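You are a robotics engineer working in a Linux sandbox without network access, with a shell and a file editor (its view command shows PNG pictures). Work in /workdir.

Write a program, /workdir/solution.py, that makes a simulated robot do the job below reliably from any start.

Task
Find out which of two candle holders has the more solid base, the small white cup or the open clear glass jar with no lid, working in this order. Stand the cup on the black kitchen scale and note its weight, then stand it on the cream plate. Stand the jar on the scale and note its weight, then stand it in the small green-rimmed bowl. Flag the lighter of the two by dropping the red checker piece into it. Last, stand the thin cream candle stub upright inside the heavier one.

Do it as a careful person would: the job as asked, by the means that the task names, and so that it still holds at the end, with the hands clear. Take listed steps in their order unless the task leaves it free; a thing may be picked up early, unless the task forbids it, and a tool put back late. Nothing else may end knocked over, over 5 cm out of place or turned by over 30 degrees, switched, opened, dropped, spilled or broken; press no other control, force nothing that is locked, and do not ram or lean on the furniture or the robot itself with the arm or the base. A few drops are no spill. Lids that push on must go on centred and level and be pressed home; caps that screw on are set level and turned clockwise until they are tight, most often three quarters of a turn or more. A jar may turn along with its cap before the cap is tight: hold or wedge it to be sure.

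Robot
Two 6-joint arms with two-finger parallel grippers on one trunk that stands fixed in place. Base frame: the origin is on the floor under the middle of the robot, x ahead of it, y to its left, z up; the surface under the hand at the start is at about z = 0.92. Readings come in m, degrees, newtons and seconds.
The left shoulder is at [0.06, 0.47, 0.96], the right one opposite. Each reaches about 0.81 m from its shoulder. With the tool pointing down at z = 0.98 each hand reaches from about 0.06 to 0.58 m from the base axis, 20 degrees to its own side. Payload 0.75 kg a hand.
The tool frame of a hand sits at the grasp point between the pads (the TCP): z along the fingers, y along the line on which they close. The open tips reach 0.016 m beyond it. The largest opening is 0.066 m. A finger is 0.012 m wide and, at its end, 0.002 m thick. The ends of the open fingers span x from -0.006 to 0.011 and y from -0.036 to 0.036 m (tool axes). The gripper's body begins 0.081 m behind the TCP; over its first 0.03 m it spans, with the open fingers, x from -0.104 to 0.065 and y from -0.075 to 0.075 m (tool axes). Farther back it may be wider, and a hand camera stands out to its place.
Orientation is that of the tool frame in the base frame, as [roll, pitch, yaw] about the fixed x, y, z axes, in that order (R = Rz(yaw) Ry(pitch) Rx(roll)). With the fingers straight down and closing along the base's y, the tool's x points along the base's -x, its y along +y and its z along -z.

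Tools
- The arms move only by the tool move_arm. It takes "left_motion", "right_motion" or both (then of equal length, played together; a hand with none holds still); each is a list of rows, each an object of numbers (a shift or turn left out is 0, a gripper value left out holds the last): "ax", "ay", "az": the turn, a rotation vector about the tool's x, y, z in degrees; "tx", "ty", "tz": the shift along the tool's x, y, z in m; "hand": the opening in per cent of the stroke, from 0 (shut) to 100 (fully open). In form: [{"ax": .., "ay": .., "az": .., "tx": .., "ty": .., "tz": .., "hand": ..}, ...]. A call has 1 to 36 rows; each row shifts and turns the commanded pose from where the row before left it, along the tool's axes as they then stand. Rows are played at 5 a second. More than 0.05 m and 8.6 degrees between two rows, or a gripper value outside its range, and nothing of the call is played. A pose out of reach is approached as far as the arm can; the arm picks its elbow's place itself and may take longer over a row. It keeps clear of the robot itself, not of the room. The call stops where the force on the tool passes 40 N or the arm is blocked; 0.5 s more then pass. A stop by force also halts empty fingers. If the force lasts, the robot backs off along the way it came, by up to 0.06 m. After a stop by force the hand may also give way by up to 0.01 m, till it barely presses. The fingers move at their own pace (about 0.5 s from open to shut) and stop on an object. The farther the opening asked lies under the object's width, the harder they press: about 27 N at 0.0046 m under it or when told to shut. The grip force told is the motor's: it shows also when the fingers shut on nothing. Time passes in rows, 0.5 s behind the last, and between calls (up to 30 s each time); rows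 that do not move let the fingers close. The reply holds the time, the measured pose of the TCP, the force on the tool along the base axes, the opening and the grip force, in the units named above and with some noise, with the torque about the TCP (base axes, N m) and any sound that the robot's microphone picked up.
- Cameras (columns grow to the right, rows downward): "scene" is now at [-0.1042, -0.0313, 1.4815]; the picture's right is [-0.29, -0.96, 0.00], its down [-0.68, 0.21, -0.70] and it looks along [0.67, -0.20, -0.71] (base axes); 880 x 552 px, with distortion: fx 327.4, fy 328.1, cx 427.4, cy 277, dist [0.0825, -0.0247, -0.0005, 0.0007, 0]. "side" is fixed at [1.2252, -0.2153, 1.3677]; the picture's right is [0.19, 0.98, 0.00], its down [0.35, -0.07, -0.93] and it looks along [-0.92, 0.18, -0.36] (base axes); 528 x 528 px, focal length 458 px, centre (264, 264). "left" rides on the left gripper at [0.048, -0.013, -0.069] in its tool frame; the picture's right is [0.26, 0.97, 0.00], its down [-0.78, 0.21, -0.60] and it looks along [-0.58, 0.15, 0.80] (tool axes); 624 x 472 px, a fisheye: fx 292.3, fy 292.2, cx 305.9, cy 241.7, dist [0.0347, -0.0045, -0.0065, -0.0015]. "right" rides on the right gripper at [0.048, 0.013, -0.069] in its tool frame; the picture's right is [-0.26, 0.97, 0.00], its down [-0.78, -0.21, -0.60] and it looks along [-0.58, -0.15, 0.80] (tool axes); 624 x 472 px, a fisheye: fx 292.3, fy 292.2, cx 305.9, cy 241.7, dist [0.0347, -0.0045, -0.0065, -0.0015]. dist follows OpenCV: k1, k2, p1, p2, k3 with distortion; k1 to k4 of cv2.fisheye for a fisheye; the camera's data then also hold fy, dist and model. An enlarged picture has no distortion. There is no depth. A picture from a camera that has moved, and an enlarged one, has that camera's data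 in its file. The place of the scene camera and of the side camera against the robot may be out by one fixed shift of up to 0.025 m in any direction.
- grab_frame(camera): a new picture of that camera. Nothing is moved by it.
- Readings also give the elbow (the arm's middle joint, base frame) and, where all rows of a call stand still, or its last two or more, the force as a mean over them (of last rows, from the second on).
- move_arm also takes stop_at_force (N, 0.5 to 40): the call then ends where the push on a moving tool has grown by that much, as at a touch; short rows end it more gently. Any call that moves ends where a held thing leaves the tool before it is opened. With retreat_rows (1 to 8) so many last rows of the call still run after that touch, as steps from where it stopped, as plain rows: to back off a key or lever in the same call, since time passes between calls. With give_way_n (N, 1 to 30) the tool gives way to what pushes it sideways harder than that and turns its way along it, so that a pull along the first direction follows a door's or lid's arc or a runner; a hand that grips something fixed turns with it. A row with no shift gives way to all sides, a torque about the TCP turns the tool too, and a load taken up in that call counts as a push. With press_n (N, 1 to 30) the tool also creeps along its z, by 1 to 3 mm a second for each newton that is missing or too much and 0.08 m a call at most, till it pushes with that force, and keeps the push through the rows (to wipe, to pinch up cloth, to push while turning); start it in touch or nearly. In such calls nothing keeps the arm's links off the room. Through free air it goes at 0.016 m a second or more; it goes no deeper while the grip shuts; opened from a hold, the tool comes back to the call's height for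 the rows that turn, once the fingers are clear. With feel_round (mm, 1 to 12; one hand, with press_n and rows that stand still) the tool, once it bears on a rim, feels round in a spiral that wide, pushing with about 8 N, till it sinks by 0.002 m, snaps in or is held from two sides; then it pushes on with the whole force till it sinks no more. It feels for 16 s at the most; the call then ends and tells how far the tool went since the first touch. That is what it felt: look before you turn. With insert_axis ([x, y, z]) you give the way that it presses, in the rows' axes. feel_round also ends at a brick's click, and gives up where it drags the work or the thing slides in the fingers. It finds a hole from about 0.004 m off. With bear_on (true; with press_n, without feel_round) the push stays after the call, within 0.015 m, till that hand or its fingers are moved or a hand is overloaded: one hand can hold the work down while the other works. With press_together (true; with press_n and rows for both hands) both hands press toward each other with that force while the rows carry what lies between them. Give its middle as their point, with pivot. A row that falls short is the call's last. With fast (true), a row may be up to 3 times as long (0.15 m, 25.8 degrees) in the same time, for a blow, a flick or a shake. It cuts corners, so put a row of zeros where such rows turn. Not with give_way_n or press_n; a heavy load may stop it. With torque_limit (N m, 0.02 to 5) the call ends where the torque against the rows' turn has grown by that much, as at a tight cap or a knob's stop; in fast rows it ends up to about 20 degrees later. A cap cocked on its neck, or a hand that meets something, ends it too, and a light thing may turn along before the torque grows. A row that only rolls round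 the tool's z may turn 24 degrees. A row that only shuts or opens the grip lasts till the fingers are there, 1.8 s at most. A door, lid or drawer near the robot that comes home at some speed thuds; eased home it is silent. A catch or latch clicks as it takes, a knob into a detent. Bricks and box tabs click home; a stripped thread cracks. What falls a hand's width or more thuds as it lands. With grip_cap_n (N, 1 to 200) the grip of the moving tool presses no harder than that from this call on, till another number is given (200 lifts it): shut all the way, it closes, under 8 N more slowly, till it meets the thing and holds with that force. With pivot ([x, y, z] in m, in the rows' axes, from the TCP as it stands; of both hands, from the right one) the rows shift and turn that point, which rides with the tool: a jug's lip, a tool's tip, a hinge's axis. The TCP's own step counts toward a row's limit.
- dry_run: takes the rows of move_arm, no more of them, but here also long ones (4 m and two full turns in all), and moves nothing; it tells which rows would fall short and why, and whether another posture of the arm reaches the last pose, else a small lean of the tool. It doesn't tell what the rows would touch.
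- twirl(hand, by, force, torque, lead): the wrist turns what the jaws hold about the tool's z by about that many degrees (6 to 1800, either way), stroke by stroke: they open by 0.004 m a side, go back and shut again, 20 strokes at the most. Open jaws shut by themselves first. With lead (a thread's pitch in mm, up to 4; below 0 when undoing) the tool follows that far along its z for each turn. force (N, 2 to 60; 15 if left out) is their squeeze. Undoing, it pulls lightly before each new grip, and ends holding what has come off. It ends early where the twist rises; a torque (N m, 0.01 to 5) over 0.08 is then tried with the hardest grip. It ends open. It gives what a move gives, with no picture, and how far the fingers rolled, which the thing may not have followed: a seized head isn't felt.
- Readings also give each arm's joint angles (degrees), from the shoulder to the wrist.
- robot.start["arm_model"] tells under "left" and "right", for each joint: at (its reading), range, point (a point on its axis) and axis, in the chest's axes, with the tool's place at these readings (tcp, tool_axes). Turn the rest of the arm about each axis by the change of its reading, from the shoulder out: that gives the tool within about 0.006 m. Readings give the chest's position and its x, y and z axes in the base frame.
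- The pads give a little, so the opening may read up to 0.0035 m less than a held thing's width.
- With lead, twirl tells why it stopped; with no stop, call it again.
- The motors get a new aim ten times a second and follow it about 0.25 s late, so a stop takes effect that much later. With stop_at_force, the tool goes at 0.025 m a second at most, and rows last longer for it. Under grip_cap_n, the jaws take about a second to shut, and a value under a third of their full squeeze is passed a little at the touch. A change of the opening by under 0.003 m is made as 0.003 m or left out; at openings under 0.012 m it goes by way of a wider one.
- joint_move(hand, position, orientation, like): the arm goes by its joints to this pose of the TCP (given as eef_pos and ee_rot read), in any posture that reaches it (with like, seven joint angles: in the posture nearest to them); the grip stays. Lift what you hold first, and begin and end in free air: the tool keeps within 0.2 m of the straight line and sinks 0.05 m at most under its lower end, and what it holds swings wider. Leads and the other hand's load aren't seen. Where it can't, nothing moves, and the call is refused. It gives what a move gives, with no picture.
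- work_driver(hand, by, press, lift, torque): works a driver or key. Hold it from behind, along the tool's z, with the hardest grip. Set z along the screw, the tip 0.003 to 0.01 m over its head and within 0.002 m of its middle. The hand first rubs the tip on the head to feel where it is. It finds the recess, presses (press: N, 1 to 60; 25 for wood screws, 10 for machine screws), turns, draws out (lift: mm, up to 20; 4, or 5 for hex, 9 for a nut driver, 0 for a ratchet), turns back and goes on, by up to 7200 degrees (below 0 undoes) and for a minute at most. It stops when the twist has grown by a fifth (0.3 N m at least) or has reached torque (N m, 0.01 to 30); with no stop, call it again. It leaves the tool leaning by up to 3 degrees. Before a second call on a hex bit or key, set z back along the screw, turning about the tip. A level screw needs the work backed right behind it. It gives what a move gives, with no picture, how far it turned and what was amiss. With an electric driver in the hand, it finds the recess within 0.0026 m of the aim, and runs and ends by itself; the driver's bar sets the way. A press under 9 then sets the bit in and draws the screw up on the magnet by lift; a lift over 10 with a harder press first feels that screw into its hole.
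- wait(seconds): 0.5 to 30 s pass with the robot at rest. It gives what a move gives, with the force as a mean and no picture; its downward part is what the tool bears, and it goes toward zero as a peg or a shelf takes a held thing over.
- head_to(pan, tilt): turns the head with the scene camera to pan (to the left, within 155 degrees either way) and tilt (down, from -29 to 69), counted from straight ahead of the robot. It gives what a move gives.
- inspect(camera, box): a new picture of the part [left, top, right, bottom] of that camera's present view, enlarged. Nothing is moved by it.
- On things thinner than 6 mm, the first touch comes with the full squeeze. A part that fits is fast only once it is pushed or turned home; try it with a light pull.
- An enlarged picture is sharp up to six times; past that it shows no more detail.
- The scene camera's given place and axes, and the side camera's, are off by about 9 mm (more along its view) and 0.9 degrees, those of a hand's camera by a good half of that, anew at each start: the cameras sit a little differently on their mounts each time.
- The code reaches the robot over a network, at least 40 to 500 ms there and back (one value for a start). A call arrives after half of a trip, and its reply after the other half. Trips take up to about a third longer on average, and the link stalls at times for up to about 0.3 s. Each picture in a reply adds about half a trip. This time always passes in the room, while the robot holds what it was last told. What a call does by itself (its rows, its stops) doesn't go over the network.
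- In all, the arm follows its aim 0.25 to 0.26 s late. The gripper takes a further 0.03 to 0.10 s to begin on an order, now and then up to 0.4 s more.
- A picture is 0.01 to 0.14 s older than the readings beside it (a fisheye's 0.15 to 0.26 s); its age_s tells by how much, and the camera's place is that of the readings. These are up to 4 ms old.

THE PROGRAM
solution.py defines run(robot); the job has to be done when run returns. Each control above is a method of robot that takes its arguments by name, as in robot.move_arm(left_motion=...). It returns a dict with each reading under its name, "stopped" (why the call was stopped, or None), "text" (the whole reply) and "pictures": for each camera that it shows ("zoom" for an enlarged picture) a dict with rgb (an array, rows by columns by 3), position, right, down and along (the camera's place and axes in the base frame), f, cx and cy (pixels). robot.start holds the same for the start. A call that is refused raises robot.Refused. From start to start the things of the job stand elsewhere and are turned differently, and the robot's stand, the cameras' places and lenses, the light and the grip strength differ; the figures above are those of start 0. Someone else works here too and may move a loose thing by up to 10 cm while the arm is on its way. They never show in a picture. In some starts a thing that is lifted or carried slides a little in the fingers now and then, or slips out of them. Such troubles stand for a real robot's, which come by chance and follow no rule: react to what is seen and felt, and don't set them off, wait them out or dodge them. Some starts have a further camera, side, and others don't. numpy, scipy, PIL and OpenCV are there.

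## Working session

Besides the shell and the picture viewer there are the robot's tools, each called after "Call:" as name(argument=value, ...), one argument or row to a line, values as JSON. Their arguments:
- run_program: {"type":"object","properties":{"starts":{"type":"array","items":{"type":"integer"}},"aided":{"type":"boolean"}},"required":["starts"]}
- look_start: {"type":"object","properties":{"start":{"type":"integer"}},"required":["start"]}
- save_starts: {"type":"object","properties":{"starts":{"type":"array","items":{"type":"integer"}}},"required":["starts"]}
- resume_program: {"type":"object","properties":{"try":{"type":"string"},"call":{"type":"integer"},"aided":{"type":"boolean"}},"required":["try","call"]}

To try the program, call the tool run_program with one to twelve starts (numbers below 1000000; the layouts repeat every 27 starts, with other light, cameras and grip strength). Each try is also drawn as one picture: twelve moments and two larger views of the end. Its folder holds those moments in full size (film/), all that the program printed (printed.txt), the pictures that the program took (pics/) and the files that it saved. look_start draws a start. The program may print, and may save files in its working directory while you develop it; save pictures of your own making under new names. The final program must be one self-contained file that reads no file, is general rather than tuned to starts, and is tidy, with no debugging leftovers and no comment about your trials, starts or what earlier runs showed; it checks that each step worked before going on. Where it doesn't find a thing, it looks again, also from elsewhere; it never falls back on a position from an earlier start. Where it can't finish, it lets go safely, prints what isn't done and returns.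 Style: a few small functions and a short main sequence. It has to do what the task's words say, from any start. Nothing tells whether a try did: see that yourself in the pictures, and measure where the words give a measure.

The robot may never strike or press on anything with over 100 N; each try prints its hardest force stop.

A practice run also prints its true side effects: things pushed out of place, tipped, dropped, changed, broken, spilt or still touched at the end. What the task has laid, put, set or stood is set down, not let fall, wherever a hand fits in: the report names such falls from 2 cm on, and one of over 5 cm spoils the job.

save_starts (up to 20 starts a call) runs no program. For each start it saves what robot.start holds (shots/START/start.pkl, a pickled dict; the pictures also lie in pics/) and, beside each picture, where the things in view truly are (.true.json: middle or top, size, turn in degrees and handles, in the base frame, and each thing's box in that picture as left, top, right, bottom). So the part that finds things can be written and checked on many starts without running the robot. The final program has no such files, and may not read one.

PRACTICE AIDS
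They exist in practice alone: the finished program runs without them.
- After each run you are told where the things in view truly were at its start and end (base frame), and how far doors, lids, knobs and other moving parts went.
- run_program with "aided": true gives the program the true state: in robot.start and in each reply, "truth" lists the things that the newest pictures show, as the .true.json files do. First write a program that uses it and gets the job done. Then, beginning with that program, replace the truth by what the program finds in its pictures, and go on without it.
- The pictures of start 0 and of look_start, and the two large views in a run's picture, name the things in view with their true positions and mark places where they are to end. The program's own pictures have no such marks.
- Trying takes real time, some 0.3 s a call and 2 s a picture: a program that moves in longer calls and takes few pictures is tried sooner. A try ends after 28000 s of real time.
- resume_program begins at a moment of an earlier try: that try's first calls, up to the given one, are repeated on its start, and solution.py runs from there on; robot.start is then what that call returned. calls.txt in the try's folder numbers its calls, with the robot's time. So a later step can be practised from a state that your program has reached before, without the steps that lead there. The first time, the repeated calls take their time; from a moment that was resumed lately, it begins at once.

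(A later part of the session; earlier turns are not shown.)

```bash
cd /workdir; cut -c1-190 runs/019_start2/debug.txt | head -330; cat runs/019_start2/printed.txt
```

```text
    mv 1 l 1.4 d [9.4 0.1 -33.3] err [-1.0 1.4 -2.2] 0.5 F [11.0, -0.5, 12.2] w 0.066
  grip 2 100 0.066 0.1 shift [-0.1 0.1 -0.2]
    mv 4 r 6.8 d [9.4 -282.3 -36.2] err [-0.3 1.9 -0.1] 0.7 F [10.3, 1.1, 10.2] w 0.066
  grip 5 100 0.066 0.1 shift [-0.1 -0.1 -0.2]
 survey
  scene 9 scale [431.7 -76.2 939.1] d [-58.3 -6.2 1.1] [ 0.   0.  -0.1] m 0.66 TRUE [420.0 -70.0 938.0] tilt 0 yaw -90.0
  scene 9 plate [457.0 162.1 946.6] d [-33.0 232.1 2.6] [0. 0. 0.] m 0.79 TRUE [450.0 170.0 944.0] tilt 0 yaw 100.0
  scene 9 bowl [503.6 -368.5 976.5] d [13.6 -298.5 11.5] [0. 0. 0.] m 0.45 TRUE [505.0 -370.0 965.5] tilt 0 yaw -101.0
  scene 9 jar [615.9 -138.4 1011.6] d [125.9 -68.4 2.6] [0. 0. 0.] m 0.27 TRUE [604.0 -132.0 1008.5] tilt 0 yaw -8.0
  scene 9 cup [606.6 -37.0 969.3] d [116.6 33.0 -8.7] [0. 0. 0.] m 0.53 TRUE [579.5 -30.0 978.0] tilt 0 yaw 0.0
  scene 9 checker [305.8 -244.7 925.1] d [-184.2 -174.7 -3.9] [0. 0. 0.] m 0.71 TRUE [291.0 -237.0 928.5] tilt 0 yaw 64.0
  scene 9 candle [308.2 103.7 979.3] d [-181.8 173.7 -3.7] [0. 0. 0.] m 0.49 TRUE [294.0 109.0 983.5] tilt 0 yaw -124.0
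    mv 10 l 19.9 d [30.2 -411.5 -49.5] err [-1.7 0.6 1.1] 0.8 F [-9.6, 13.0, -6.6] w 0.066
  find 11 scale [409.7 -63.4 931.1] d [-22.0 12.8 -6.9] [-0.5  5.5  1. ] m 0.69 TRUE [420.0 -70.0 938.0] tilt 0 yaw -90.0
align left cam [5.6 0.5 -0.5] offset [7.3 -12.8 0.0] [-3.  -2.7  3.9]
    mv 12 l 25.1 d [-34.7 422.2 50.8] err [0.3 -3.0 -2.5] 0.6 F [-10.3, -1.7, -12.1] w 0.066
    mv 13 r 28.9 d [9.1 272.3 -51.6] err [1.0 -1.6 -0.9] 0.4 F [-1.2, 1.1, 6.5] w 0.066
  find 14 scale [423.4 -66.8 940.6] d [-8.3 9.4 2.6] [ 1.6  0.9 -2.7] m 0.59 TRUE [420.0 -70.0 938.0] tilt 0 yaw -90.0
align right cam [7.4 1.1 -6.8] offset [11.8 -9.6 -0.0] [-0.4  0.5 -3.2]
    mv 15 r 33.9 d [-21.5 -262.9 52.8] err [-0.5 -1.1 -0.7] 0.3 F [-6.9, 0.7, -11.0] w 0.066
 survey
  scene 16 scale [432.3 -76.1 937.5] d [-57.7 -6.1 -0.5] [0.  0.  0.1] m 0.67 TRUE [420.0 -70.0 938.0] tilt 0 yaw -90.0
  scene 16 scale [433.3 -76.3 936.2] d [1.6 -0.1 -1.8] [ 0.  0. -0.] m 0.67 TRUE [420.0 -70.0 938.0] tilt 0 yaw -90.0
  scene 16 plate [457.0 162.0 946.7] d [-33.0 232.0 2.7] [0. 0. 0.] m 0.79 TRUE [450.0 170.0 944.0] tilt 0 yaw 100.0
  scene 16 plate [456.7 162.0 947.0] d [-2.9 -0.9 3.0] [0. 0. 0.] m 0.79 TRUE [450.0 170.0 944.0] tilt 0 yaw 100.0
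  scene 16 bowl [503.3 -368.3 976.8] d [13.3 -298.3 11.8] [0. 0. 0.] m 0.45 TRUE [505.0 -370.0 965.5] tilt 0 yaw -101.0
  scene 16 bowl [503.6 -368.5 976.5] d [-13.1 8.0 11.5] [0. 0. 0.] m 0.45 TRUE [505.0 -370.0 965.5] tilt 0 yaw -101.0
  scene 16 jar [615.9 -138.3 1011.6] d [125.9 -68.3 2.6] [0. 0. 0.] m 0.26 TRUE [604.0 -132.0 1008.5] tilt 0 yaw -8.0
  scene 16 jar [615.9 -138.3 1011.6] d [-3.7 0.8 2.6] [0. 0. 0.] m 0.26 TRUE [604.0 -132.0 1008.5] tilt 0 yaw -8.0
  scene 16 cup [606.5 -37.0 969.4] d [116.5 33.0 -8.6] [0. 0. 0.] m 0.53 TRUE [579.5 -30.0 978.0] tilt 0 yaw 0.0
  scene 16 cup [606.6 -37.0 969.4] d [11.3 -0.6 -8.6] [0. 0. 0.] m 0.53 TRUE [579.5 -30.0 978.0] tilt 0 yaw 0.0
  scene 16 checker [305.5 -244.5 925.5] d [-184.5 -174.5 -3.5] [0. 0. 0.] m 0.71 TRUE [291.0 -237.0 928.5] tilt 0 yaw 64.0
  scene 16 checker [305.6 -244.6 925.5] d [2.5 -1.5 -3.5] [0. 0. 0.] m 0.71 TRUE [291.0 -237.0 928.5] tilt 0 yaw 64.0
  scene 16 candle [313.8 105.1 972.3] d [-176.2 175.1 -10.7] [0. 0. 0.] m 0.50 TRUE [294.0 109.0 983.5] tilt 0 yaw -124.0
  scene 16 candle [314.7 105.3 971.1] d [9.3 2.3 -11.9] [0. 0. 0.] m 0.50 TRUE [294.0 109.0 983.5] tilt 0 yaw -124.0
CARRY 16 cup scale right (0, 0, -0.022) tilt 54 swing -20 handle -20 cost 1.04 rot [0. 0. 0.] skew [-0.4  0.5 -3.2]
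 pick
    mv 17 r 45.3 d [145.6 383.1 -89.2] err [-3.4 -0.1 1.6] 0.7 F [-8.7, -12.3, -3.0] w 0.066
  find 18 cup [594.5 -33.9 974.2] d [-0.8 2.5 -3.8] [ 0.5 -0.9  0. ] m 0.54 TRUE [579.5 -30.0 978.0] tilt 0 yaw 0.0
  grip 19 100 0.066 0.0 shift [0.2 0.6 0.1]
    mv 20 r 51.0 d [81.8 30.9 -72.1] err [-0.7 2.0 0.1] 0.4 F [-11.4, -12.3, 0.1] w 0.066
    mv 21 r 52.4 d [0.7 -1.9 0.0] err [0.9 0.5 -0.2] 0.5 F [12.2, 15.5, -0.6] w 0.066
  find 22 cup [607.0 -47.5 978.8] d [14.0 -12.8 7.3] [1.6 4.  0. ] m 0.09 TRUE [622.5 -56.0 978.0] tilt 0 yaw 0.0
SETBACK 22 the cup is not where it was
 let_go
  grip 23 100 0.066 0.0 shift [-0.1 -0.3 0.2]
    mv 24 r 58.0 d [-63.5 -23.4 50.0] err [1.9 2.4 -3.4] 0.3 F [11.6, 13.8, -0.4] w 0.066
  grip 25 100 0.066 0.1 shift [-0.2 -0.2 -0.1]
    mv 26 r 61.4 d [-55.7 -20.4 43.8] err [1.1 -1.1 1.8] 0.5 F [9.5, 12.8, 1.4] w 0.066
    mv 27 r 65.4 d [-108.1 -371.0 68.1] err [1.9 0.4 4.3] 0.8 F [-8.1, 0.7, -10.7] w 0.066
 trace
  find 28 cup [639.0 -62.9 978.0] d [149.0 7.1 -0.0] [-0.4 -3.3  0. ] m 0.57 TRUE [622.5 -56.0 978.0] tilt 0 yaw 0.0
  find 29 cup [618.8 -61.5 990.6] d [-21.9 1.7 12.6] [0. 0. 0.] m 0.56 TRUE [622.5 -56.0 978.0] tilt 0 yaw 0.0
  find 29 cup [651.8 -65.7 968.2] d [11.1 -2.5 -9.8] [ 1.2 -2.4  0. ] m 0.62 TRUE [622.5 -56.0 978.0] tilt 0 yaw 0.0
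 survey
  scene 30 scale [433.7 -76.8 935.7] d [-56.3 -6.8 -2.3] [ 0.   0.  -0.1] m 0.70 TRUE [420.0 -70.0 938.0] tilt 0 yaw -90.0
  scene 30 scale [433.4 -76.3 936.1] d [1.8 -0.2 -1.9] [ 0.  0. -0.] m 0.70 TRUE [420.0 -70.0 938.0] tilt 0 yaw -90.0
  scene 30 plate [456.9 162.2 946.6] d [-33.1 232.2 2.6] [0. 0. 0.] m 0.79 TRUE [450.0 170.0 944.0] tilt 0 yaw 100.0
  scene 30 plate [456.7 162.0 946.9] d [-3.0 -0.9 2.9] [0. 0. 0.] m 0.80 TRUE [450.0 170.0 944.0] tilt 0 yaw 100.0
  scene 30 bowl [503.3 -368.4 976.7] d [13.3 -298.4 11.7] [0. 0. 0.] m 0.45 TRUE [505.0 -370.0 965.5] tilt 0 yaw -101.0
  scene 30 bowl [503.1 -368.2 976.9] d [-13.6 8.4 11.9] [0. 0. 0.] m 0.45 TRUE [505.0 -370.0 965.5] tilt 0 yaw -101.0
  scene 30 jar [615.8 -138.3 1011.7] d [125.8 -68.3 2.7] [0. 0. 0.] m 0.27 TRUE [604.0 -132.0 1008.5] tilt 0 yaw -8.0
  scene 30 jar [616.9 -138.5 1011.0] d [-2.7 0.5 2.0] [0. 0. 0.] m 0.27 TRUE [604.0 -132.0 1008.5] tilt 0 yaw -8.0
  scene 30 cup [652.4 -64.1 968.8] d [162.4 5.9 -9.2] [0. 0. 0.] m 0.57 TRUE [622.5 -56.0 978.0] tilt 0 yaw 0.0
  scene 30 cup [652.3 -64.1 968.8] d [16.2 -1.2 -9.2] [0. 0. 0.] m 0.57 TRUE [622.5 -56.0 978.0] tilt 0 yaw 0.0
  scene 30 checker [305.5 -244.5 925.5] d [-184.5 -174.5 -3.5] [0. 0. 0.] m 0.71 TRUE [291.0 -237.0 928.5] tilt 0 yaw 64.0
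  scene 30 checker [305.6 -244.6 925.5] d [2.6 -1.5 -3.5] [0. 0. 0.] m 0.71 TRUE [291.0 -237.0 928.5] tilt 0 yaw 64.0
  scene 30 candle [307.8 103.4 979.8] d [-182.2 173.4 -3.2] [0. 0. 0.] m 0.49 TRUE [294.0 109.0 983.5] tilt 0 yaw -124.0
  scene 30 candle [314.7 105.3 971.1] d [9.1 2.3 -11.9] [0. 0. 0.] m 0.50 TRUE [294.0 109.0 983.5] tilt 0 yaw -124.0
CARRY 30 cup scale right (0, 0, -0.022) tilt 62 swing 0 handle -36 cost 2.46 rot [0. 0. 0.] skew [-0.3  1.5 -3.3]
 pick
    mv 31 r 79.6 d [194.1 308.6 -94.2] err [-2.0 -1.3 1.7] 0.2 F [-11.8, -7.7, -0.9] w 0.066
  find 32 cup [641.7 -62.9 976.6] d [2.1 0.2 -1.4] [-0.3 -0.6  0. ] m 0.54 TRUE [622.5 -56.0 978.0] tilt 0 yaw 0.0
  grip 33 100 0.066 0.0 shift [0.3 0.3 0.8]
    mv 34 r 85.6 d [80.4 58.7 -70.1] err [0.3 1.7 -0.4] 0.3 F [-11.4, -11.3, 0.4] w 0.0659
    mv 35 r 86.9 d [0.7 -1.0 0.0] err [0.5 0.4 0.3] 0.1 F [-11.6, -7.9, -0.5] w 0.0659
    mv 36 r 89.4 d [32.9 24.1 -28.9] err [0.1 1.8 3.0] 0.4 F [-15.7, -12.3, 0.8] w 0.0659
    mv 37 r 90.7 d [-0.1 -1.8 -3.0] err [1.3 0.8 2.0] 0.3 F [-2.8, -2.1, 3.0] w 0.0658
    mv 38 r 92.1 d [-1.2 -0.9 -2.0] err [-0.7 -2.1 -4.7] 0.6 F [14.0, 15.3, -4.0] w 0.066
    mv 39 r 93.4 d [0.6 2.2 4.7] err [-1.0 -0.5 -1.7] 0.2 F [-1.1, -3.0, -7.6] w 0.066
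    mv 40 r 94.7 d [0.9 0.7 1.7] err [-1.0 0.7 0.1] 0.5 F [-9.1, -10.2, 0.4] w 0.066
    mv 41 r 96.5 d [14.2 8.7 -11.1] err [-0.2 0.6 1.3] 0.2 F [-15.3, -13.9, 0.6] w 0.066
  grip 42 0 0.0611 29.0 shift [0.9 -0.7 0.0]
 travel
    mv 43 r 101.4 d [0.0 0.0 107.3] err [1.5 -0.8 -9.4] 0.8 F [0.8, 1.7, -10.0] w 0.0605
    mv 44 r 102.7 d [-1.5 0.8 9.4] err [1.0 -1.9 2.7] 0.2 F [0.6, -1.2, -9.0] w 0.0605
    mv 45 r 104.1 d [-1.2 1.7 0.0] err [0.4 -0.5 1.1] 0.1 F [6.4, 2.7, -7.7] w 0.0605
    mv 46 r 107.3 d [-190.4 -14.1 -3.8] err [-0.7 1.4 0.8] 0.5 F [11.1, 12.5, -0.3] w 0.0605
    mv 47 r 108.7 d [1.1 -1.0 0.0] err [-1.8 1.3 0.5] 0.4 F [8.2, 12.3, -2.3] w 0.0605
    mv 48 r 110.0 d [1.6 -1.5 0.0] err [-0.1 0.0 -0.3] 0.0 F [3.8, 6.2, -4.1] w 0.0605
 confirm
  find 49 scale [435.7 -76.9 933.1] d [4.1 -0.8 -4.9] [0. 0. 0.] m 0.60 TRUE [420.0 -70.0 938.0] tilt 0 yaw -90.0
 lower
    mv 50 r 112.2 d [-0.0 -0.2 0.0] err [0.0 0.1 0.8] 0.1 F [6.4, 7.5, -4.2] w 0.0605
    mv 51 r 113.9 d [-0.0 -0.1 -78.8] err [0.7 0.3 46.4] 0.5 F [0.1, 2.1, 5.0] w 0.0605
    mv 52 r 115.1 d [-0.4 -0.5 -46.4] err [-0.1 0.1 42.9] 0.4 F [-0.8, 1.9, 4.7] w 0.0605
SETBACK 52 the right hand is held up on its way
 travel
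    mv 53 r 117.1 d [0.0 0.0 36.0] err [-1.2 0.5 -2.8] 0.2 F [0.1, 1.5, -10.9] w 0.0605
    mv 54 r 120.3 d [190.8 14.8 2.8] err [3.5 -2.2 5.9] 0.7 F [-20.6, -14.0, -7.9] w 0.0605
    mv 55 r 121.6 d [-3.5 2.2 -5.9] err [0.7 0.3 -0.7] 0.4 F [24.0, 16.1, 1.1] w 0.0605
    mv 56 r 123.0 d [0.0 0.0 -2.5] err [-0.6 0.1 -0.6] 0.1 F [18.9, 12.4, 2.7] w 0.0605
    mv 57 r 124.3 d [0.6 -0.1 -2.5] err [-0.7 -0.4 -4.2] 0.5 F [7.1, 7.0, 3.8] w 0.0605
    mv 58 r 125.6 d [0.7 0.4 -2.5] err [0.3 -1.8 2.2] 0.1 F [-1.9, -1.7, 2.0] w 0.0605
    mv 59 r 127.0 d [-0.3 1.8 -2.5] err [0.5 -0.2 3.1] 0.6 F [2.5, 0.4, 6.3] w 0.0605
  touch True [0.5 -0.2 -9.5]
 let_go
SOUND 60 heard thud
  grip 60 100 0.066 0.0 shift [0.2 -0.2 -0.5]
    mv 61 r 131.9 d [-60.4 -42.9 50.0] err [-0.5 0.6 -0.7] 0.4 F [16.7, 12.0, 1.5] w 0.066
  grip 62 100 0.066 0.0 shift [-0.3 -0.1 -0.1]
    mv 63 r 137.4 d [-262.8 -359.3 48.5] err [1.6 2.1 0.6] 0.3 F [2.2, 1.7, -7.6] w 0.066
 trace
  find 64 cup [639.2 -66.0 978.0] d [149.2 4.0 -0.0] [-0.4 -3.   0. ] m 0.55 TRUE [623.1 -59.7 978.0] tilt 0 yaw 14.0
  find 65 cup [619.0 -64.3 990.8] d [-21.7 1.9 12.8] [0. 0. 0.] m 0.56 TRUE [623.1 -59.7 978.0] tilt 0 yaw 14.0
  find 65 cup [653.1 -68.8 967.6] d [12.4 -2.5 -10.4] [ 1.  -2.5  0. ] m 0.59 TRUE [623.1 -59.7 978.0] tilt 0 yaw 14.0
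 survey
  scene 66 scale [432.9 -76.1 936.8] d [-57.1 -6.1 -1.2] [0.  0.  0.1] m 0.70 TRUE [420.0 -70.0 938.0] tilt 0 yaw -90.0
  scene 66 scale [433.4 -76.3 936.1] d [1.8 -0.3 -1.9] [ 0.  0. -0.] m 0.70 TRUE [420.0 -70.0 938.0] tilt 0 yaw -90.0
  scene 66 plate [456.9 162.0 946.8] d [-33.1 232.0 2.8] [0. 0. 0.] m 0.79 TRUE [450.0 170.0 944.0] tilt 0 yaw 100.0
  scene 66 plate [456.9 162.0 946.7] d [-2.8 -0.8 2.7] [0. 0. 0.] m 0.80 TRUE [450.0 170.0 944.0] tilt 0 yaw 100.0
  scene 66 bowl [503.3 -368.3 976.8] d [13.3 -298.3 11.8] [0. 0. 0.] m 0.45 TRUE [505.0 -370.0 965.5] tilt 0 yaw -101.0
  scene 66 bowl [503.1 -368.2 976.9] d [-13.6 8.3 11.9] [0. 0. 0.] m 0.45 TRUE [505.0 -370.0 965.5] tilt 0 yaw -101.0
  scene 66 jar [675.1 -134.9 1010.8] d [185.1 -64.9 1.8] [0. 0. 0.] m 0.25 TRUE [661.0 -128.0 1008.5] tilt 0 yaw -54.0
  scene 66 jar [594.6 -116.6 997.0] d [-25.0 22.5 -12.0] [0. 0. 0.] m 0.07 TRUE [661.0 -128.0 1008.5] tilt 0 yaw -54.0
  scene 66 cup [653.3 -67.3 968.5] d [163.3 2.7 -9.5] [0. 0. 0.] m 0.56 TRUE [623.1 -59.7 978.0] tilt 0 yaw 14.0
  scene 66 cup [653.3 -67.3 968.5] d [16.6 -1.4 -9.5] [0. 0. 0.] m 0.56 TRUE [623.1 -59.7 978.0] tilt 0 yaw 14.0
  scene 66 checker [305.1 -244.3 926.0] d [-184.9 -174.3 -3.0] [0. 0. 0.] m 0.71 TRUE [291.0 -237.0 928.5] tilt 0 yaw 64.0
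  scene 66 checker [305.6 -244.6 925.4] d [2.6 -1.6 -3.6] [0. 0. 0.] m 0.71 TRUE [291.0 -237.0 928.5] tilt 0 yaw 64.0
  scene 66 candle [312.2 104.6 974.2] d [-177.8 174.6 -8.8] [0. 0. 0.] m 0.50 TRUE [294.0 109.0 983.5] tilt 0 yaw -124.0
  scene 66 candle [314.6 105.3 971.1] d [9.1 2.3 -11.9] [0. 0. 0.] m 0.50 TRUE [294.0 109.0 983.5] tilt 0 yaw -124.0
CARRY 66 cup scale right (0, 0, -0.022) tilt 58 swing -20 handle -4 cost 1.43 rot [ 0.  0. 12.] skew [-0.6  1.8 -2.8]
 pick
    mv 67 r 151.9 d [176.7 358.2 -90.5] err [-0.5 -2.4 -0.1] 0.4 F [-8.7, -11.4, -1.4] w 0.066
  find 68 cup [637.3 -61.6 969.6] d [-2.7 4.6 -8.4] [ 0.2  0.5 -0. ] m 0.55 TRUE [623.1 -59.7 978.0] tilt 0 yaw 14.0
  grip 69 100 0.066 0.1 shift [0.3 1.3 0.5]
    mv 70 r 157.7 d [86.2 30.6 -72.3] err [-1.6 0.7 0.2] 0.3 F [-12.8, -12.6, 0.6] w 0.066
    mv 71 r 159.1 d [0.3 -1.1 0.0] err [0.1 1.5 0.6] 0.4 F [5.7, 8.2, -2.0] w 0.066
    mv 72 r 160.5 d [0.4 -1.3 0.0] err [1.2 -1.1 -0.6] 0.2 F [12.5, 14.9, -0.9] w 0.066
    mv 73 r 161.8 d [-0.4 1.3 0.0] err [1.1 -0.3 0.5] 0.3 F [-12.3, -13.1, 0.1] w 0.066
  find 74 cup [640.7 -64.3 975.3] d [2.5 -2.4 4.5] [-0.9  2.6  0. ] m 0.45 TRUE [623.1 -59.7 978.0] tilt 0 yaw 14.0
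    mv 75 r 164.8 d [41.8 9.5 -21.9] err [0.5 -0.7 -0.1] 0.1 F [-16.6, -15.2, -0.8] w 0.066
    mv 76 r 166.3 d [-0.2 0.8 0.0] err [0.5 -1.1 0.3] 0.1 F [-15.7, -15.0, -0.8] w 0.066
    mv 77 r 167.8 d [-0.3 1.2 0.0] err [0.4 -1.0 0.2] 0.0 F [-10.9, -12.1, -0.4] w 0.066
    mv 78 r 169.2 d [-0.3 1.0 0.0] err [-0.5 0.3 0.3] 0.0 F [-10.5, -12.1, 0.9] w 0.066
    mv 79 r 170.8 d [14.8 3.8 -11.7] err [-2.0 -0.8 -2.1] 0.2 F [-16.4, -15.0, 0.4] w 0.066
    mv 80 r 172.1 d [2.1 0.6 2.1] err [-0.2 1.0 0.2] 0.2 F [-17.1, -15.9, -0.2] w 0.066
    mv 81 r 173.4 d [0.2 -0.7 0.0] err [0.1 -0.4 -0.4] 0.4 F [15.1, 14.5, 0.2] w 0.066
  grip 82 0 0.0607 29.4 shift [-0.1 0.6 -0.3]
 travel
    mv 83 r 178.0 d [0.0 0.0 89.4] err [1.5 -1.3 -4.2] 0.8 F [-21.2, -19.8, -8.9] w 0.0607
    mv 84 r 179.3 d [-1.5 1.3 4.2] err [1.7 1.8 -3.6] 0.1 F [-17.6, -17.8, -6.5] w 0.0607
    mv 85 r 180.7 d [-2.1 -0.6 3.6] err [-0.5 0.7 -7.6] 1.1 F [24.4, 22.5, 2.0] w 0.0607
    mv 86 r 182.1 d [0.9 -1.9 7.6] err [-0.9 0.8 1.6] 0.1 F [-5.4, -5.2, -8.9] w 0.0607
    mv 87 r 185.3 d [-188.4 -17.6 -1.6] err [1.5 0.6 -2.1] 0.4 F [11.9, 13.8, -0.6] w 0.0607
 confirm
  find 88 scale [435.7 -76.9 933.1] d [4.1 -0.8 -4.9] [0. 0. 0.] m 0.59 TRUE [420.0 -70.0 938.0] tilt 0 yaw -90.0
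 lower
    mv 89 r 187.7 d [-1.5 -0.7 0.0] err [0.1 -0.0 0.1] 0.1 F [13.2, 12.0, -0.5] w 0.0607
    mv 90 r 190.2 d [-0.1 0.0 -59.9] err [-1.1 0.3 3.9] 0.7 F [0.7, 2.1, 4.8] w 0.0607
    mv 91 r 191.5 d [0.4 0.4 -3.9] err [0.0 0.1 -1.8] 0.1 F [0.3, 1.2, 5.6] w 0.0607
    mv 92 r 192.9 d [0.8 -0.7 0.0] err [-1.4 0.9 -0.9] 0.6 F [-2.1, -0.6, 2.3] w 0.0607
    mv 93 r 194.3 d [1.2 -1.1 0.0] err [-0.4 0.3 -0.5] 0.4 F [-5.9, -6.4, -0.4] w 0.0607
    mv 94 r 195.7 d [0.1 0.1 3.2] err [0.3 1.0 -0.5] 0.4 F [0.3, 0.8, -7.6] w 0.0607
    mv 95 r 197.0 d [0.0 0.0 -2.5] err [1.4 -0.2 2.2] 0.4 F [-1.1, 0.5, 3.4] w 0.0607
    mv 96 r 198.4 d [-1.4 0.2 -2.5] err [0.6 -1.7 -1.0] 0.4 F [-1.0, -1.6, 1.9] w 0.0607
    mv 97 r 199.8 d [-0.6 1.7 -2.5] err [-0.6 -0.4 0.1] 0.3 F [0.9, 2.6, 5.2] w 0.0607
    mv 98 r 201.4 d [0.6 0.4 -2.5] err [-0.2 1.0 1.8] 0.2 F [-0.7, -0.8, 5.8] w 0.0607
    mv 99 r 202.7 d [0.2 -1.0 -2.5] err [0.2 1.4 2.4] 0.7 F [2.4, 3.4, 7.8] w 0.0607
  touch True [0.2 1.4 -7.0]
 let_go
  grip 100 100 0.066 0.0 shift [-0.2 -0.1 -1.8]
    mv 101 r 207.6 d [-48.1 -51.8 50.0] err [-0.4 0.7 -1.3] 0.3 F [9.4, 11.9, -2.7] w 0.066
  grip 102 100 0.066 0.0 shift [-0.2 -0.3 -0.1]
  find 103 cup [449.3 -73.7 1000.5] d [-0.3 2.4 4.5] [ 1.1 -1.2  0. ] m 0.49 TRUE [432.5 -69.0 996.0] tilt 0 yaw 46.0
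    mv 104 r 212.4 d [-55.4 -60.2 57.8] err [-0.2 -1.3 -2.9] 0.2 F [9.8, 9.3, 2.7] w 0.066
    mv 105 r 216.5 d [-28.5 -276.4 72.8] err [-0.6 -0.6 -0.4] 0.5 F [-7.1, 1.1, -10.9] w 0.066
 read
text 149g
text 149g
 survey
  scene 109 scale [431.4 -75.9 938.5] d [-58.6 -5.9 0.5] [0.  0.  0.1] m 0.65 TRUE [420.0 -70.0 938.0] tilt 0 yaw -90.0
  scene 109 scale [433.3 -76.3 936.2] d [1.7 -0.3 -1.8] [ 0.  0. -0.] m 0.66 TRUE [420.0 -70.0 938.0] tilt 0 yaw -90.0
  scene 109 plate [457.1 162.1 946.6] d [-32.9 232.1 2.6] [0. 0. 0.] m 0.79 TRUE [450.0 170.0 944.0] tilt 0 yaw 100.0
  scene 109 plate [456.9 162.0 946.7] d [-2.7 -0.8 2.7] [0. 0. 0.] m 0.80 TRUE [450.0 170.0 944.0] tilt 0 yaw 100.0
  scene 109 bowl [503.2 -368.3 976.8] d [13.2 -298.3 11.8] [0. 0. 0.] m 0.45 TRUE [505.0 -370.0 965.5] tilt 0 yaw -101.0
  scene 109 bowl [503.6 -368.6 976.5] d [-13.1 8.0 11.5] [0. 0. 0.] m 0.45 TRUE [505.0 -370.0 965.5] tilt 0 yaw -101.0
  scene 109 jar [675.2 -134.8 1010.8] d [185.2 -64.8 1.8] [0. 0. 0.] m 0.25 TRUE [661.0 -128.0 1008.5] tilt 0 yaw -54.0
  scene 109 jar [674.9 -134.8 1011.1] d [-3.0 0.6 2.1] [0. 0. 0.] m 0.25 TRUE [661.0 -128.0 1008.5] tilt 0 yaw -54.0
  scene 109 cup [452.2 -75.8 990.0] d [-37.8 -5.8 12.0] [0. 0. 0.] m 0.56 TRUE [432.5 -69.0 996.0] tilt 0 yaw 46.0
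  scene 109 cup [451.7 -75.7 990.6] d [2.4 -2.0 -9.8] [0. 0. 0.] m 0.56 TRUE [432.5 -69.0 996.0] tilt 0 yaw 46.0
  scene 109 checker [305.6 -244.6 925.4] d [-184.4 -174.6 -3.6] [0. 0. 0.] m 0.71 TRUE [291.0 -237.0 928.5] tilt 0 yaw 64.0
  scene 109 checker [305.6 -244.6 925.5] d [2.6 -1.5 -3.5] [0. 0. 0.] m 0.71 TRUE [291.0 -237.0 928.5] tilt 0 yaw 64.0
  scene 109 candle [309.1 103.8 978.2] d [-180.9 173.8 -4.8] [0. 0. 0.] m 0.49 TRUE [294.0 109.0 983.5] tilt 0 yaw -124.0
  scene 109 candle [314.6 105.2 971.1] d [9.1 2.3 -11.9] [0. 0. 0.] m 0.50 TRUE [294.0 109.0 983.5] tilt 0 yaw -124.0
CARRY 109 cup plate left (0, 0, -0.022) tilt 54 swing 40 handle 59 cost 1.34 rot [ 0.  0. 44.] skew [-3.  -2.7  3.9]
 pick
    mv 110 l 232.1 d [14.5 -510.3 -87.4] err [-2.3 2.4 -1.8] 1.1 F [-4.2, 19.0, -4.4] w 0.066
  find 111 cup [449.6 -51.2 983.9] d [3.6 23.7 -12.1] [ 4.2 -1.5  0. ] m 0.50 TRUE [432.5 -69.0 996.0] tilt 0 yaw 46.0
  grip 112 100 0.066 0.1 shift [-0.2 -0.7 0.8]
    mv 113 l 237.3 d [63.8 0.2 -59.4] err [2.3 -1.0 3.5] 0.9 F [-5.9, 12.8, 0.3] w 0.066
    mv 114 l 238.7 d [-2.4 0.6 -3.5] err [2.0 0.6 -0.1] 0.2 F [7.6, -19.6, 1.2] w 0.066
    mv 115 l 240.3 d [-0.2 -0.7 0.0] err [-0.9 -0.3 1.2] 0.2 F [-6.0, 20.1, -3.0] w 0.066
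  find 116 cup [458.0 -60.3 984.1] d [10.7 -2.9 2.5] [0.1 4.1 0. ] m 0.52 TRUE [432.5 -69.0 996.0] tilt 0 yaw 46.0
    mv 117 l 243.5 d [49.5 -12.0 -22.4] err [0.0 -1.9 2.2] 0.3 F [-11.4, 23.5, -3.5] w 0.066
    mv 118 l 244.9 d [-0.0 1.9 -2.2] err [0.1 -0.4 -3.1] 0.2 F [10.4, -24.1, 0.5] w 0.066
    mv 119 l 246.2 d [-0.2 0.1 3.1] err [0.2 -0.1 -1.3] 0.1 F [0.8, -0.7, -8.6] w 0.066
    mv 120 l 247.8 d [14.2 -3.3 -9.7] err [-0.1 -1.0 4.9] 0.5 F [-12.5, 23.7, -3.3] w 0.066
    mv 121 l 249.1 d [0.1 1.0 -4.9] err [0.2 -0.7 0.3] 0.3 F [5.1, -13.2, 4.7] w 0.066
  grip 122 0 0.0623 29.1 shift [0.1 0.1 -0.1]
 travel
    mv 123 l 252.4 d [0.0 0.0 30.0] err [1.1 0.1 -5.7] 0.8 F [1.5, -2.1, -10.6] w 0.0623
    mv 124 l 253.7 d [-1.0 0.3 5.7] err [1.1 -0.7 2.6] 0.2 F [0.1, 2.9, -11.0] w 0.0623
    mv 125 l 257.3 d [0.3 227.2 -2.5] err [0.7 -0.8 3.8] 0.7 F [13.9, -12.0, 0.3] w 0.0623
 confirm
  find 126 plate [456.2 162.0 946.6] d [-3.4 -0.8 2.6] [0. 0. 0.] m 0.55 TRUE [450.0 170.0 944.0] tilt 0 yaw 100.0
 lower
    mv 127 l 259.5 d [-0.7 0.7 0.0] err [0.1 0.3 1.9] 0.2 F [14.6, -11.0, -2.1] w 0.0623
    mv 128 l 261.5 d [-0.1 -0.3 -32.1] err [-0.6 1.4 6.0] 0.7 F [2.8, 0.2, 6.7] w 0.0623
    mv 129 l 262.8 d [1.0 -0.8 -6.0] err [-1.1 1.2 -1.1] 0.4 F [3.0, -0.3, 6.2] w 0.0623
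    mv 130 l 264.2 d [-0.6 -0.9 0.0] err [0.6 0.4 -2.8] 0.3 F [-0.5, 2.2, 4.8] w 0.0623
    mv 131 l 265.5 d [1.1 -0.8 3.9] err [-1.2 -0.4 -2.1] 0.5 F [-5.0, 1.0, -10.6] w 0.0623
    mv 132 l 266.8 d [0.0 0.0 -2.5] err [1.1 0.2 1.1] 0.5 F [1.8, -0.9, 5.7] w 0.0623
    mv 133 l 268.2 d [-1.1 -0.2 -2.5] err [-0.3 0.5 0.3] 0.3 F [1.1, -1.0, 6.7] w 0.0623
    mv 134 l 269.5 d [0.3 -0.5 -2.5] err [0.0 -0.6 -0.6] 0.2 F [0.7, -1.5, 6.6] w 0.0623
    mv 135 l 270.9 d [0.0 0.6 -2.5] err [0.6 -0.7 2.0] 0.7 F [-0.7, -1.0, 7.7] w 0.0623
    mv 136 l 272.2 d [-0.6 0.7 -2.5] err [0.9 -0.4 2.4] 0.8 F [0.4, 0.8, 8.3] w 0.0623
  touch True [0.9 -0.4 -7.3]
 let_go
  grip 137 100 0.066 0.0 shift [-0.2 -0.2 -1.6]
    mv 138 l 277.0 d [-54.4 41.1 50.0] err [-0.5 1.0 -6.6] 1.3 F [10.9, -5.1, -4.7] w 0.066
  grip 139 100 0.066 0.1 shift [-0.2 0.1 0.0]
  find 140 cup [458.1 160.8 986.0] d [-1.5 -2.1 3.0] [-3.4 -2.9  0. ] m 0.41 TRUE [437.2 164.1 983.0] tilt 0 yaw 24.0
    mv 141 l 282.2 d [-82.4 61.1 76.4] err [-0.4 2.6 -2.2] 0.2 F [2.4, -4.0, -9.1] w 0.066
    mv 142 l 286.0 d [-4.5 196.3 72.1] err [-2.2 -0.0 4.9] 1.0 F [-9.5, -3.2, -13.2] w 0.066
 survey
  scene 143 scale [432.2 -76.1 937.7] d [-57.8 -6.1 -0.3] [ 0.   0.  -0.1] m 0.70 TRUE [420.0 -70.0 938.0] tilt 0 yaw -90.0
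  scene 143 scale [433.4 -76.3 936.1] d [1.8 -0.2 -1.9] [ 0.  0. -0.] m 0.70 TRUE [420.0 -70.0 938.0] tilt 0 yaw -90.0
  scene 143 plate [457.3 162.3 946.6] d [-32.7 232.3 2.6] [0. 0. 0.] m 0.80 TRUE [450.0 170.0 944.0] tilt 0 yaw 100.0
  scene 143 plate [457.1 162.1 946.4] d [-2.5 -0.7 2.4] [0. 0. 0.] m 0.81 TRUE [450.0 170.0 944.0] tilt 0 yaw 100.0
  scene 143 bowl [503.5 -368.5 976.5] d [13.5 -298.5 11.5] [0. 0. 0.] m 0.45 TRUE [505.0 -370.0 965.5] tilt 0 yaw -101.0
  scene 143 bowl [503.1 -368.2 977.0] d [-13.7 8.4 12.0] [0. 0. 0.] m 0.45 TRUE [505.0 -370.0 965.5] tilt 0 yaw -101.0
  scene 143 jar [674.8 -134.7 1011.1] d [184.8 -64.7 2.1] [0. 0. 0.] m 0.25 TRUE [661.0 -128.0 1008.5] tilt 0 yaw -54.0
  scene 143 jar [674.9 -134.8 1011.1] d [-3.2 0.6 2.1] [0. 0. 0.] m 0.25 TRUE [661.0 -128.0 1008.5] tilt 0 yaw -54.0
  scene 143 cup [450.8 158.4 982.7] d [-39.2 228.4 4.7] [0. 0. 0.] m 0.45 TRUE [437.2 164.1 983.0] tilt 0 yaw 24.0
  scene 143 cup [445.7 157.0 987.2] d [-12.4 -3.7 1.2] [0. 0. 0.] m 0.46 TRUE [437.2 164.1 983.0] tilt 0 yaw 24.0
  scene 143 checker [305.5 -244.5 925.5] d [-184.5 -174.5 -3.5] [0. 0. 0.] m 0.70 TRUE [291.0 -237.0 928.5] tilt 0 yaw 64.0
  scene 143 checker [305.6 -244.6 925.4] d [2.6 -1.6 -3.6] [0. 0. 0.] m 0.71 TRUE [291.0 -237.0 928.5] tilt 0 yaw 64.0
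  scene 143 candle [314.3 105.4 971.0] d [-175.7 175.4 -12.0] [0. 0. 0.] m 0.50 TRUE [294.0 109.0 983.5] tilt 0 yaw -124.0
  scene 143 candle [314.6 105.3 971.1] d [9.1 2.3 -11.9] [0. 0. 0.] m 0.50 TRUE [294.0 109.0 983.5] tilt 0 yaw -124.0
CARRY 143 jar scale right (0, 0, -0.012) tilt 62 swing 0 handle -30 cost 0.91 rot [0. 0. 0.] skew [-0.5 -1.4 -3. ]
 pick
    mv 144 r 297.4 d [257.1 272.0 -73.9] err [-0.2 1.6 -1.1] 0.4 F [-13.1, -7.6, -2.3] w 0.066
  find 145 jar [676.2 -136.8 1016.8] d [-1.8 -1.4 7.8] [ 1.2 -2.1  0. ] m 0.45 TRUE [661.0 -128.0 1008.5] tilt 0 yaw -54.0
  grip 146 100 0.066 0.1 shift [0.5 0.1 0.8]
    mv 147 r 302.9 d [59.3 31.7 -47.0] err [-2.0 0.7 -0.1] 0.8 F [-14.3, -7.8, -0.9] w 0.066
    mv 148 r 304.3 d [0.8 -1.4 0.0] err [0.0 0.6 0.4] 0.1 F [-11.3, -4.1, -0.1] w 0.066
    mv 149 r 306.4 d [31.9 17.5 -24.3] err [1.5 -0.3 0.7] 0.3 F [-17.4, -12.2, -3.1] w 0.066
    mv 150 r 307.8 d [-0.5 0.9 0.0] err [0.7 -0.1 -0.2] 0.1 F [-16.5, -11.8, -2.9] w 0.066
    mv 151 r 309.2 d [6.0 3.9 -6.5] err [-0.1 0.1 0.1] 0.2 F [-17.6, -11.6, -1.5] w 0.066
  grip 152 0 0.0569 28.9 shift [-0.1 1.5 -0.2]
 travel
    mv 153 r 312.7 d [0.0 0.0 30.3] err [-0.6 -0.7 -7.8] 0.6 F [1.4, 1.3, -10.9] w 0.0569
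    mv 154 r 314.1 d [0.7 0.5 7.9] err [-0.2 -0.1 -0.1] 0.1 F [0.7, 0.7, -10.2] w 0.0569
    mv 155 r 317.7 d [-221.4 58.8 0.0] err [1.5 -0.2 -1.0] 0.3 F [10.7, 12.4, -2.6] w 0.0569
 confirm
  find 156 scale [435.6 -76.9 933.1] d [4.1 -0.8 -4.9] [0. 0. 0.] m 0.57 TRUE [420.0 -70.0 938.0] tilt 0 yaw -90.0
 lower
    mv 157 r 320.0 d [-1.5 0.2 0.0] err [-0.1 -0.5 -0.2] 0.1 F [11.5, 12.6, -1.2] w 0.0569
    mv 158 r 321.4 d [0.1 0.5 -3.7] err [-0.9 1.5 3.9] 0.4 F [0.2, 1.4, 5.1] w 0.0569
    mv 159 r 322.7 d [0.9 -1.5 -3.9] err [-1.5 0.8 1.2] 0.2 F [-1.2, 2.5, 4.7] w 0.0569
    mv 160 r 324.2 d [1.2 -1.1 0.0] err [-0.3 -0.7 -1.8] 0.2 F [1.0, 3.9, 4.2] w 0.0569
    mv 161 r 325.5 d [0.0 0.0 -2.5] err [-0.7 -1.4 -0.5] 0.2 F [-0.1, 3.1, 4.3] w 0.0569
    mv 162 r 326.9 d [0.7 1.4 -2.5] err [-0.5 -1.0 -1.3] 0.4 F [-6.9, -8.8, 1.3] w 0.0569
    mv 163 r 328.2 d [0.5 1.0 -2.5] err [0.0 -0.2 2.2] 0.7 F [-0.5, 4.6, 6.7] w 0.0569
    mv 164 r 329.6 d [0.0 0.2 -2.5] err [0.0 -0.2 2.4] 0.7 F [-0.4, 2.3, 5.9] w 0.0569
  touch True [0.0 -0.2 -7.2]
 let_go
  grip 165 100 0.066 0.1 shift [-0.2 -0.4 -1.1]
    mv 166 r 334.6 d [-49.9 -54.4 50.0] err [1.8 -0.5 -4.8] 0.6 F [10.7, 10.5, -1.4] w 0.066
  grip 167 100 0.066 0.1 shift [-0.1 -0.3 -0.2]
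  find 168 jar [449.4 -77.5 1029.6] d [-0.2 -1.4 2.6] [-0.  -0.3  0. ] m 0.38 TRUE [437.0 -67.0 1026.5] tilt 0 yaw -36.0
    mv 169 r 339.7 d [-20.3 -21.9 20.3] err [-1.0 -0.6 -1.5] 0.2 F [9.9, 8.7, 1.0] w 0.066
    mv 170 r 344.0 d [-62.5 -307.4 71.4] err [-2.3 1.9 1.3] 0.5 F [-8.5, 0.7, -11.2] w 0.066
 read
text 132g
text 132g
 survey
  scene 174 scale [432.9 -76.9 936.6] d [-57.1 -6.9 -1.4] [ 0.   0.  -0.4] m 0.67 TRUE [420.0 -70.0 938.0] tilt 0 yaw -90.0
  scene 174 scale [433.3 -76.3 936.2] d [1.7 -0.3 -1.8] [ 0.  0. -0.] m 0.68 TRUE [420.0 -70.0 938.0] tilt 0 yaw -90.0
  scene 174 plate [457.6 162.3 946.1] d [-32.4 232.3 2.1] [0. 0. 0.] m 0.80 TRUE [450.0 170.0 944.0] tilt 0 yaw 100.0
  scene 174 plate [457.1 162.1 946.4] d [-2.5 -0.7 2.4] [0. 0. 0.] m 0.80 TRUE [450.0 170.0 944.0] tilt 0 yaw 100.0
  scene 174 bowl [503.3 -368.4 976.6] d [13.3 -298.4 11.6] [0. 0. 0.] m 0.45 TRUE [505.0 -370.0 965.5] tilt 0 yaw -101.0
  scene 174 bowl [503.1 -368.2 976.9] d [-13.6 8.3 11.9] [0. 0. 0.] m 0.45 TRUE [505.0 -370.0 965.5] tilt 0 yaw -101.0
  scene 174 jar [457.1 -73.7 1021.0] d [-32.9 -3.7 12.0] [0. 0. 0.] m 0.28 TRUE [437.0 -67.0 1026.5] tilt 0 yaw -36.0
  scene 174 jar [449.4 -72.9 1027.8] d [0.1 4.6 -1.9] [0. 0. 0.] m 0.30 TRUE [437.0 -67.0 1026.5] tilt 0 yaw -36.0
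  scene 174 cup [448.6 157.8 984.5] d [-41.4 227.8 6.5] [0. 0. 0.] m 0.45 TRUE [437.2 164.1 983.0] tilt 0 yaw 24.0
  scene 174 cup [445.7 157.0 987.2] d [-4.3 -1.3 4.2] [0. 0. 0.] m 0.45 TRUE [437.2 164.1 983.0] tilt 0 yaw 24.0
  scene 174 checker [305.3 -244.4 925.8] d [-184.7 -174.4 -3.2] [0. 0. 0.] m 0.71 TRUE [291.0 -237.0 928.5] tilt 0 yaw 64.0
  scene 174 checker [305.6 -244.5 925.5] d [2.5 -1.5 -3.5] [0. 0. 0.] m 0.71 TRUE [291.0 -237.0 928.5] tilt 0 yaw 64.0
  scene 174 candle [309.1 103.9 978.5] d [-180.9 173.9 -4.5] [0. 0. 0.] m 0.49 TRUE [294.0 109.0 983.5] tilt 0 yaw -124.0
  scene 174 candle [314.6 105.2 971.2] d [9.0 2.3 -11.8] [0. 0. 0.] m 0.50 TRUE [294.0 109.0 983.5] tilt 0 yaw -124.0
CARRY 174 jar bowl right (0, 0, -0.012) tilt 26 swing 0 handle -47 cost 0.41 rot [0. 0. 0.] skew [-0.4  1.  -3. ]
 pick
    mv 175 r 358.8 d [110.3 360.5 -52.9] err [-2.2 -6.0 0.3] 0.3 F [-10.9, -11.8, -7.8] w 0.066
  find 176 jar [447.8 -74.0 1028.0] d [-2.5 -1.0 1.0] [0.1 0.1 0. ] m 0.39 TRUE [437.0 -67.0 1026.5] tilt 0 yaw -36.0
  grip 177 100 0.066 0.2 shift [0.1 1.4 0.1]
    mv 178 r 363.7 d [18.5 23.4 -49.4] err [0.6 1.6 1.1] 0.5 F [2.0, 1.2, 6.4] w 0.066
  find 179 jar [448.8 -75.2 1028.6] d [0.8 -1.0 0.6] [0.1 0.2 0. ] m 0.44 TRUE [437.0 -67.0 1026.5] tilt 0 yaw -36.0
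    mv 180 r 366.8 d [9.3 7.0 -24.5] err [1.1 0.4 -1.1] 0.5 F [1.1, 2.4, 7.0] w 0.066
  find 181 jar [449.1 -75.9 1028.9] d [0.2 -0.6 0.2] [0.2 0.  0. ] m 0.45 TRUE [437.0 -67.0 1026.5] tilt 0 yaw -36.0
    mv 182 r 369.4 d [1.4 1.4 -4.6] err [0.1 -0.3 -4.2] 0.8 F [-3.0, -4.1, 2.0] w 0.066
    mv 183 r 370.8 d [0.1 0.1 4.2] err [1.0 1.3 3.1] 0.4 F [-3.8, -5.4, -0.8] w 0.066
    mv 184 r 372.2 d [-1.1 -1.2 -3.1] err [0.1 1.4 -2.3] 0.2 F [13.0, 14.7, 5.0] w 0.066
    mv 185 r 373.5 d [-0.2 -1.3 2.3] err [-0.2 0.9 -2.4] 0.1 F [9.4, 11.4, -0.7] w 0.066
    mv 186 r 374.8 d [0.2 -0.9 2.4] err [0.4 -0.6 -0.7] 0.3 F [0.1, 0.9, -8.2] w 0.066
  grip 187 0 0.0568 28.3 shift [0.0 -0.3 1.8]
 travel
    mv 188 r 378.6 d [0.0 0.0 42.0] err [-0.5 -0.7 -2.4] 0.1 F [-14.8, -14.9, -10.5] w 0.0568
    mv 189 r 382.9 d [66.3 -297.3 2.4] err [2.3 -0.1 -0.5] 0.2 F [15.3, 4.4, 1.6] w 0.0568
  find 190 bowl [516.6 -379.5 967.2] d [-0.1 -3.0 2.2] [-0.8  0.8  0. ] m 0.40 TRUE [505.0 -370.0 965.5] tilt 0 yaw -101.0
 lower
  find 191 jar [520.6 -376.9 1070.2] d [1.5 -0.2 -0.3] [ 0.4 -0.2  0. ] m 0.32 TRUE [507.0 -368.0 1069.5] tilt 1 yaw -69.0
    mv 192 r 386.4 d [-4.0 -2.7 0.0] err [-0.1 -0.5 -0.6] 0.2 F [16.5, 4.7, 3.8] w 0.0568
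    mv 193 r 388.5 d [0.1 0.5 -41.4] err [-0.3 0.6 2.1] 0.3 F [1.0, -1.8, 5.3] w 0.0568
    mv 194 r 389.8 d [0.0 0.0 -2.5] err [-0.1 0.3 0.3] 0.0 F [1.5, -0.9, 6.0] w 0.0568
    mv 195 r 391.2 d [0.1 -0.3 -2.5] err [-0.3 0.4 -0.4] 0.0 F [0.2, 1.3, 5.6] w 0.0568
    mv 196 r 392.6 d [0.3 -0.4 -2.5] err [0.3 0.5 -0.7] 0.0 F [1.3, -0.1, 5.2] w 0.0568
    mv 197 r 393.9 d [-0.3 -0.5 -2.5] err [1.2 0.0 -0.9] 0.0 F [0.4, 1.4, 5.8] w 0.0568
    mv 198 r 395.2 d [-1.2 0.0 -2.5] err [0.3 0.3 0.6] 0.3 F [15.3, 4.0, 3.9] w 0.0567
Looking again: the cup is not where it was.
Looking again: the right hand is held up on its way.
The cup weighs 149 g.
The jar weighs 132 g.
Looking again: the right hand is held up on its way.
Looking again: the right hand is held up on its way.
Looking again: the right hand is held up on its way.
Looking again: the right hand is held up on its way.
Looking again: the right hand is held up on its way.
Looking again: the right hand is held up on its way.
Stopped: the right hand is held up on its way. Not done: drop the checker into the lighter; stand the candle in the heavier.
```

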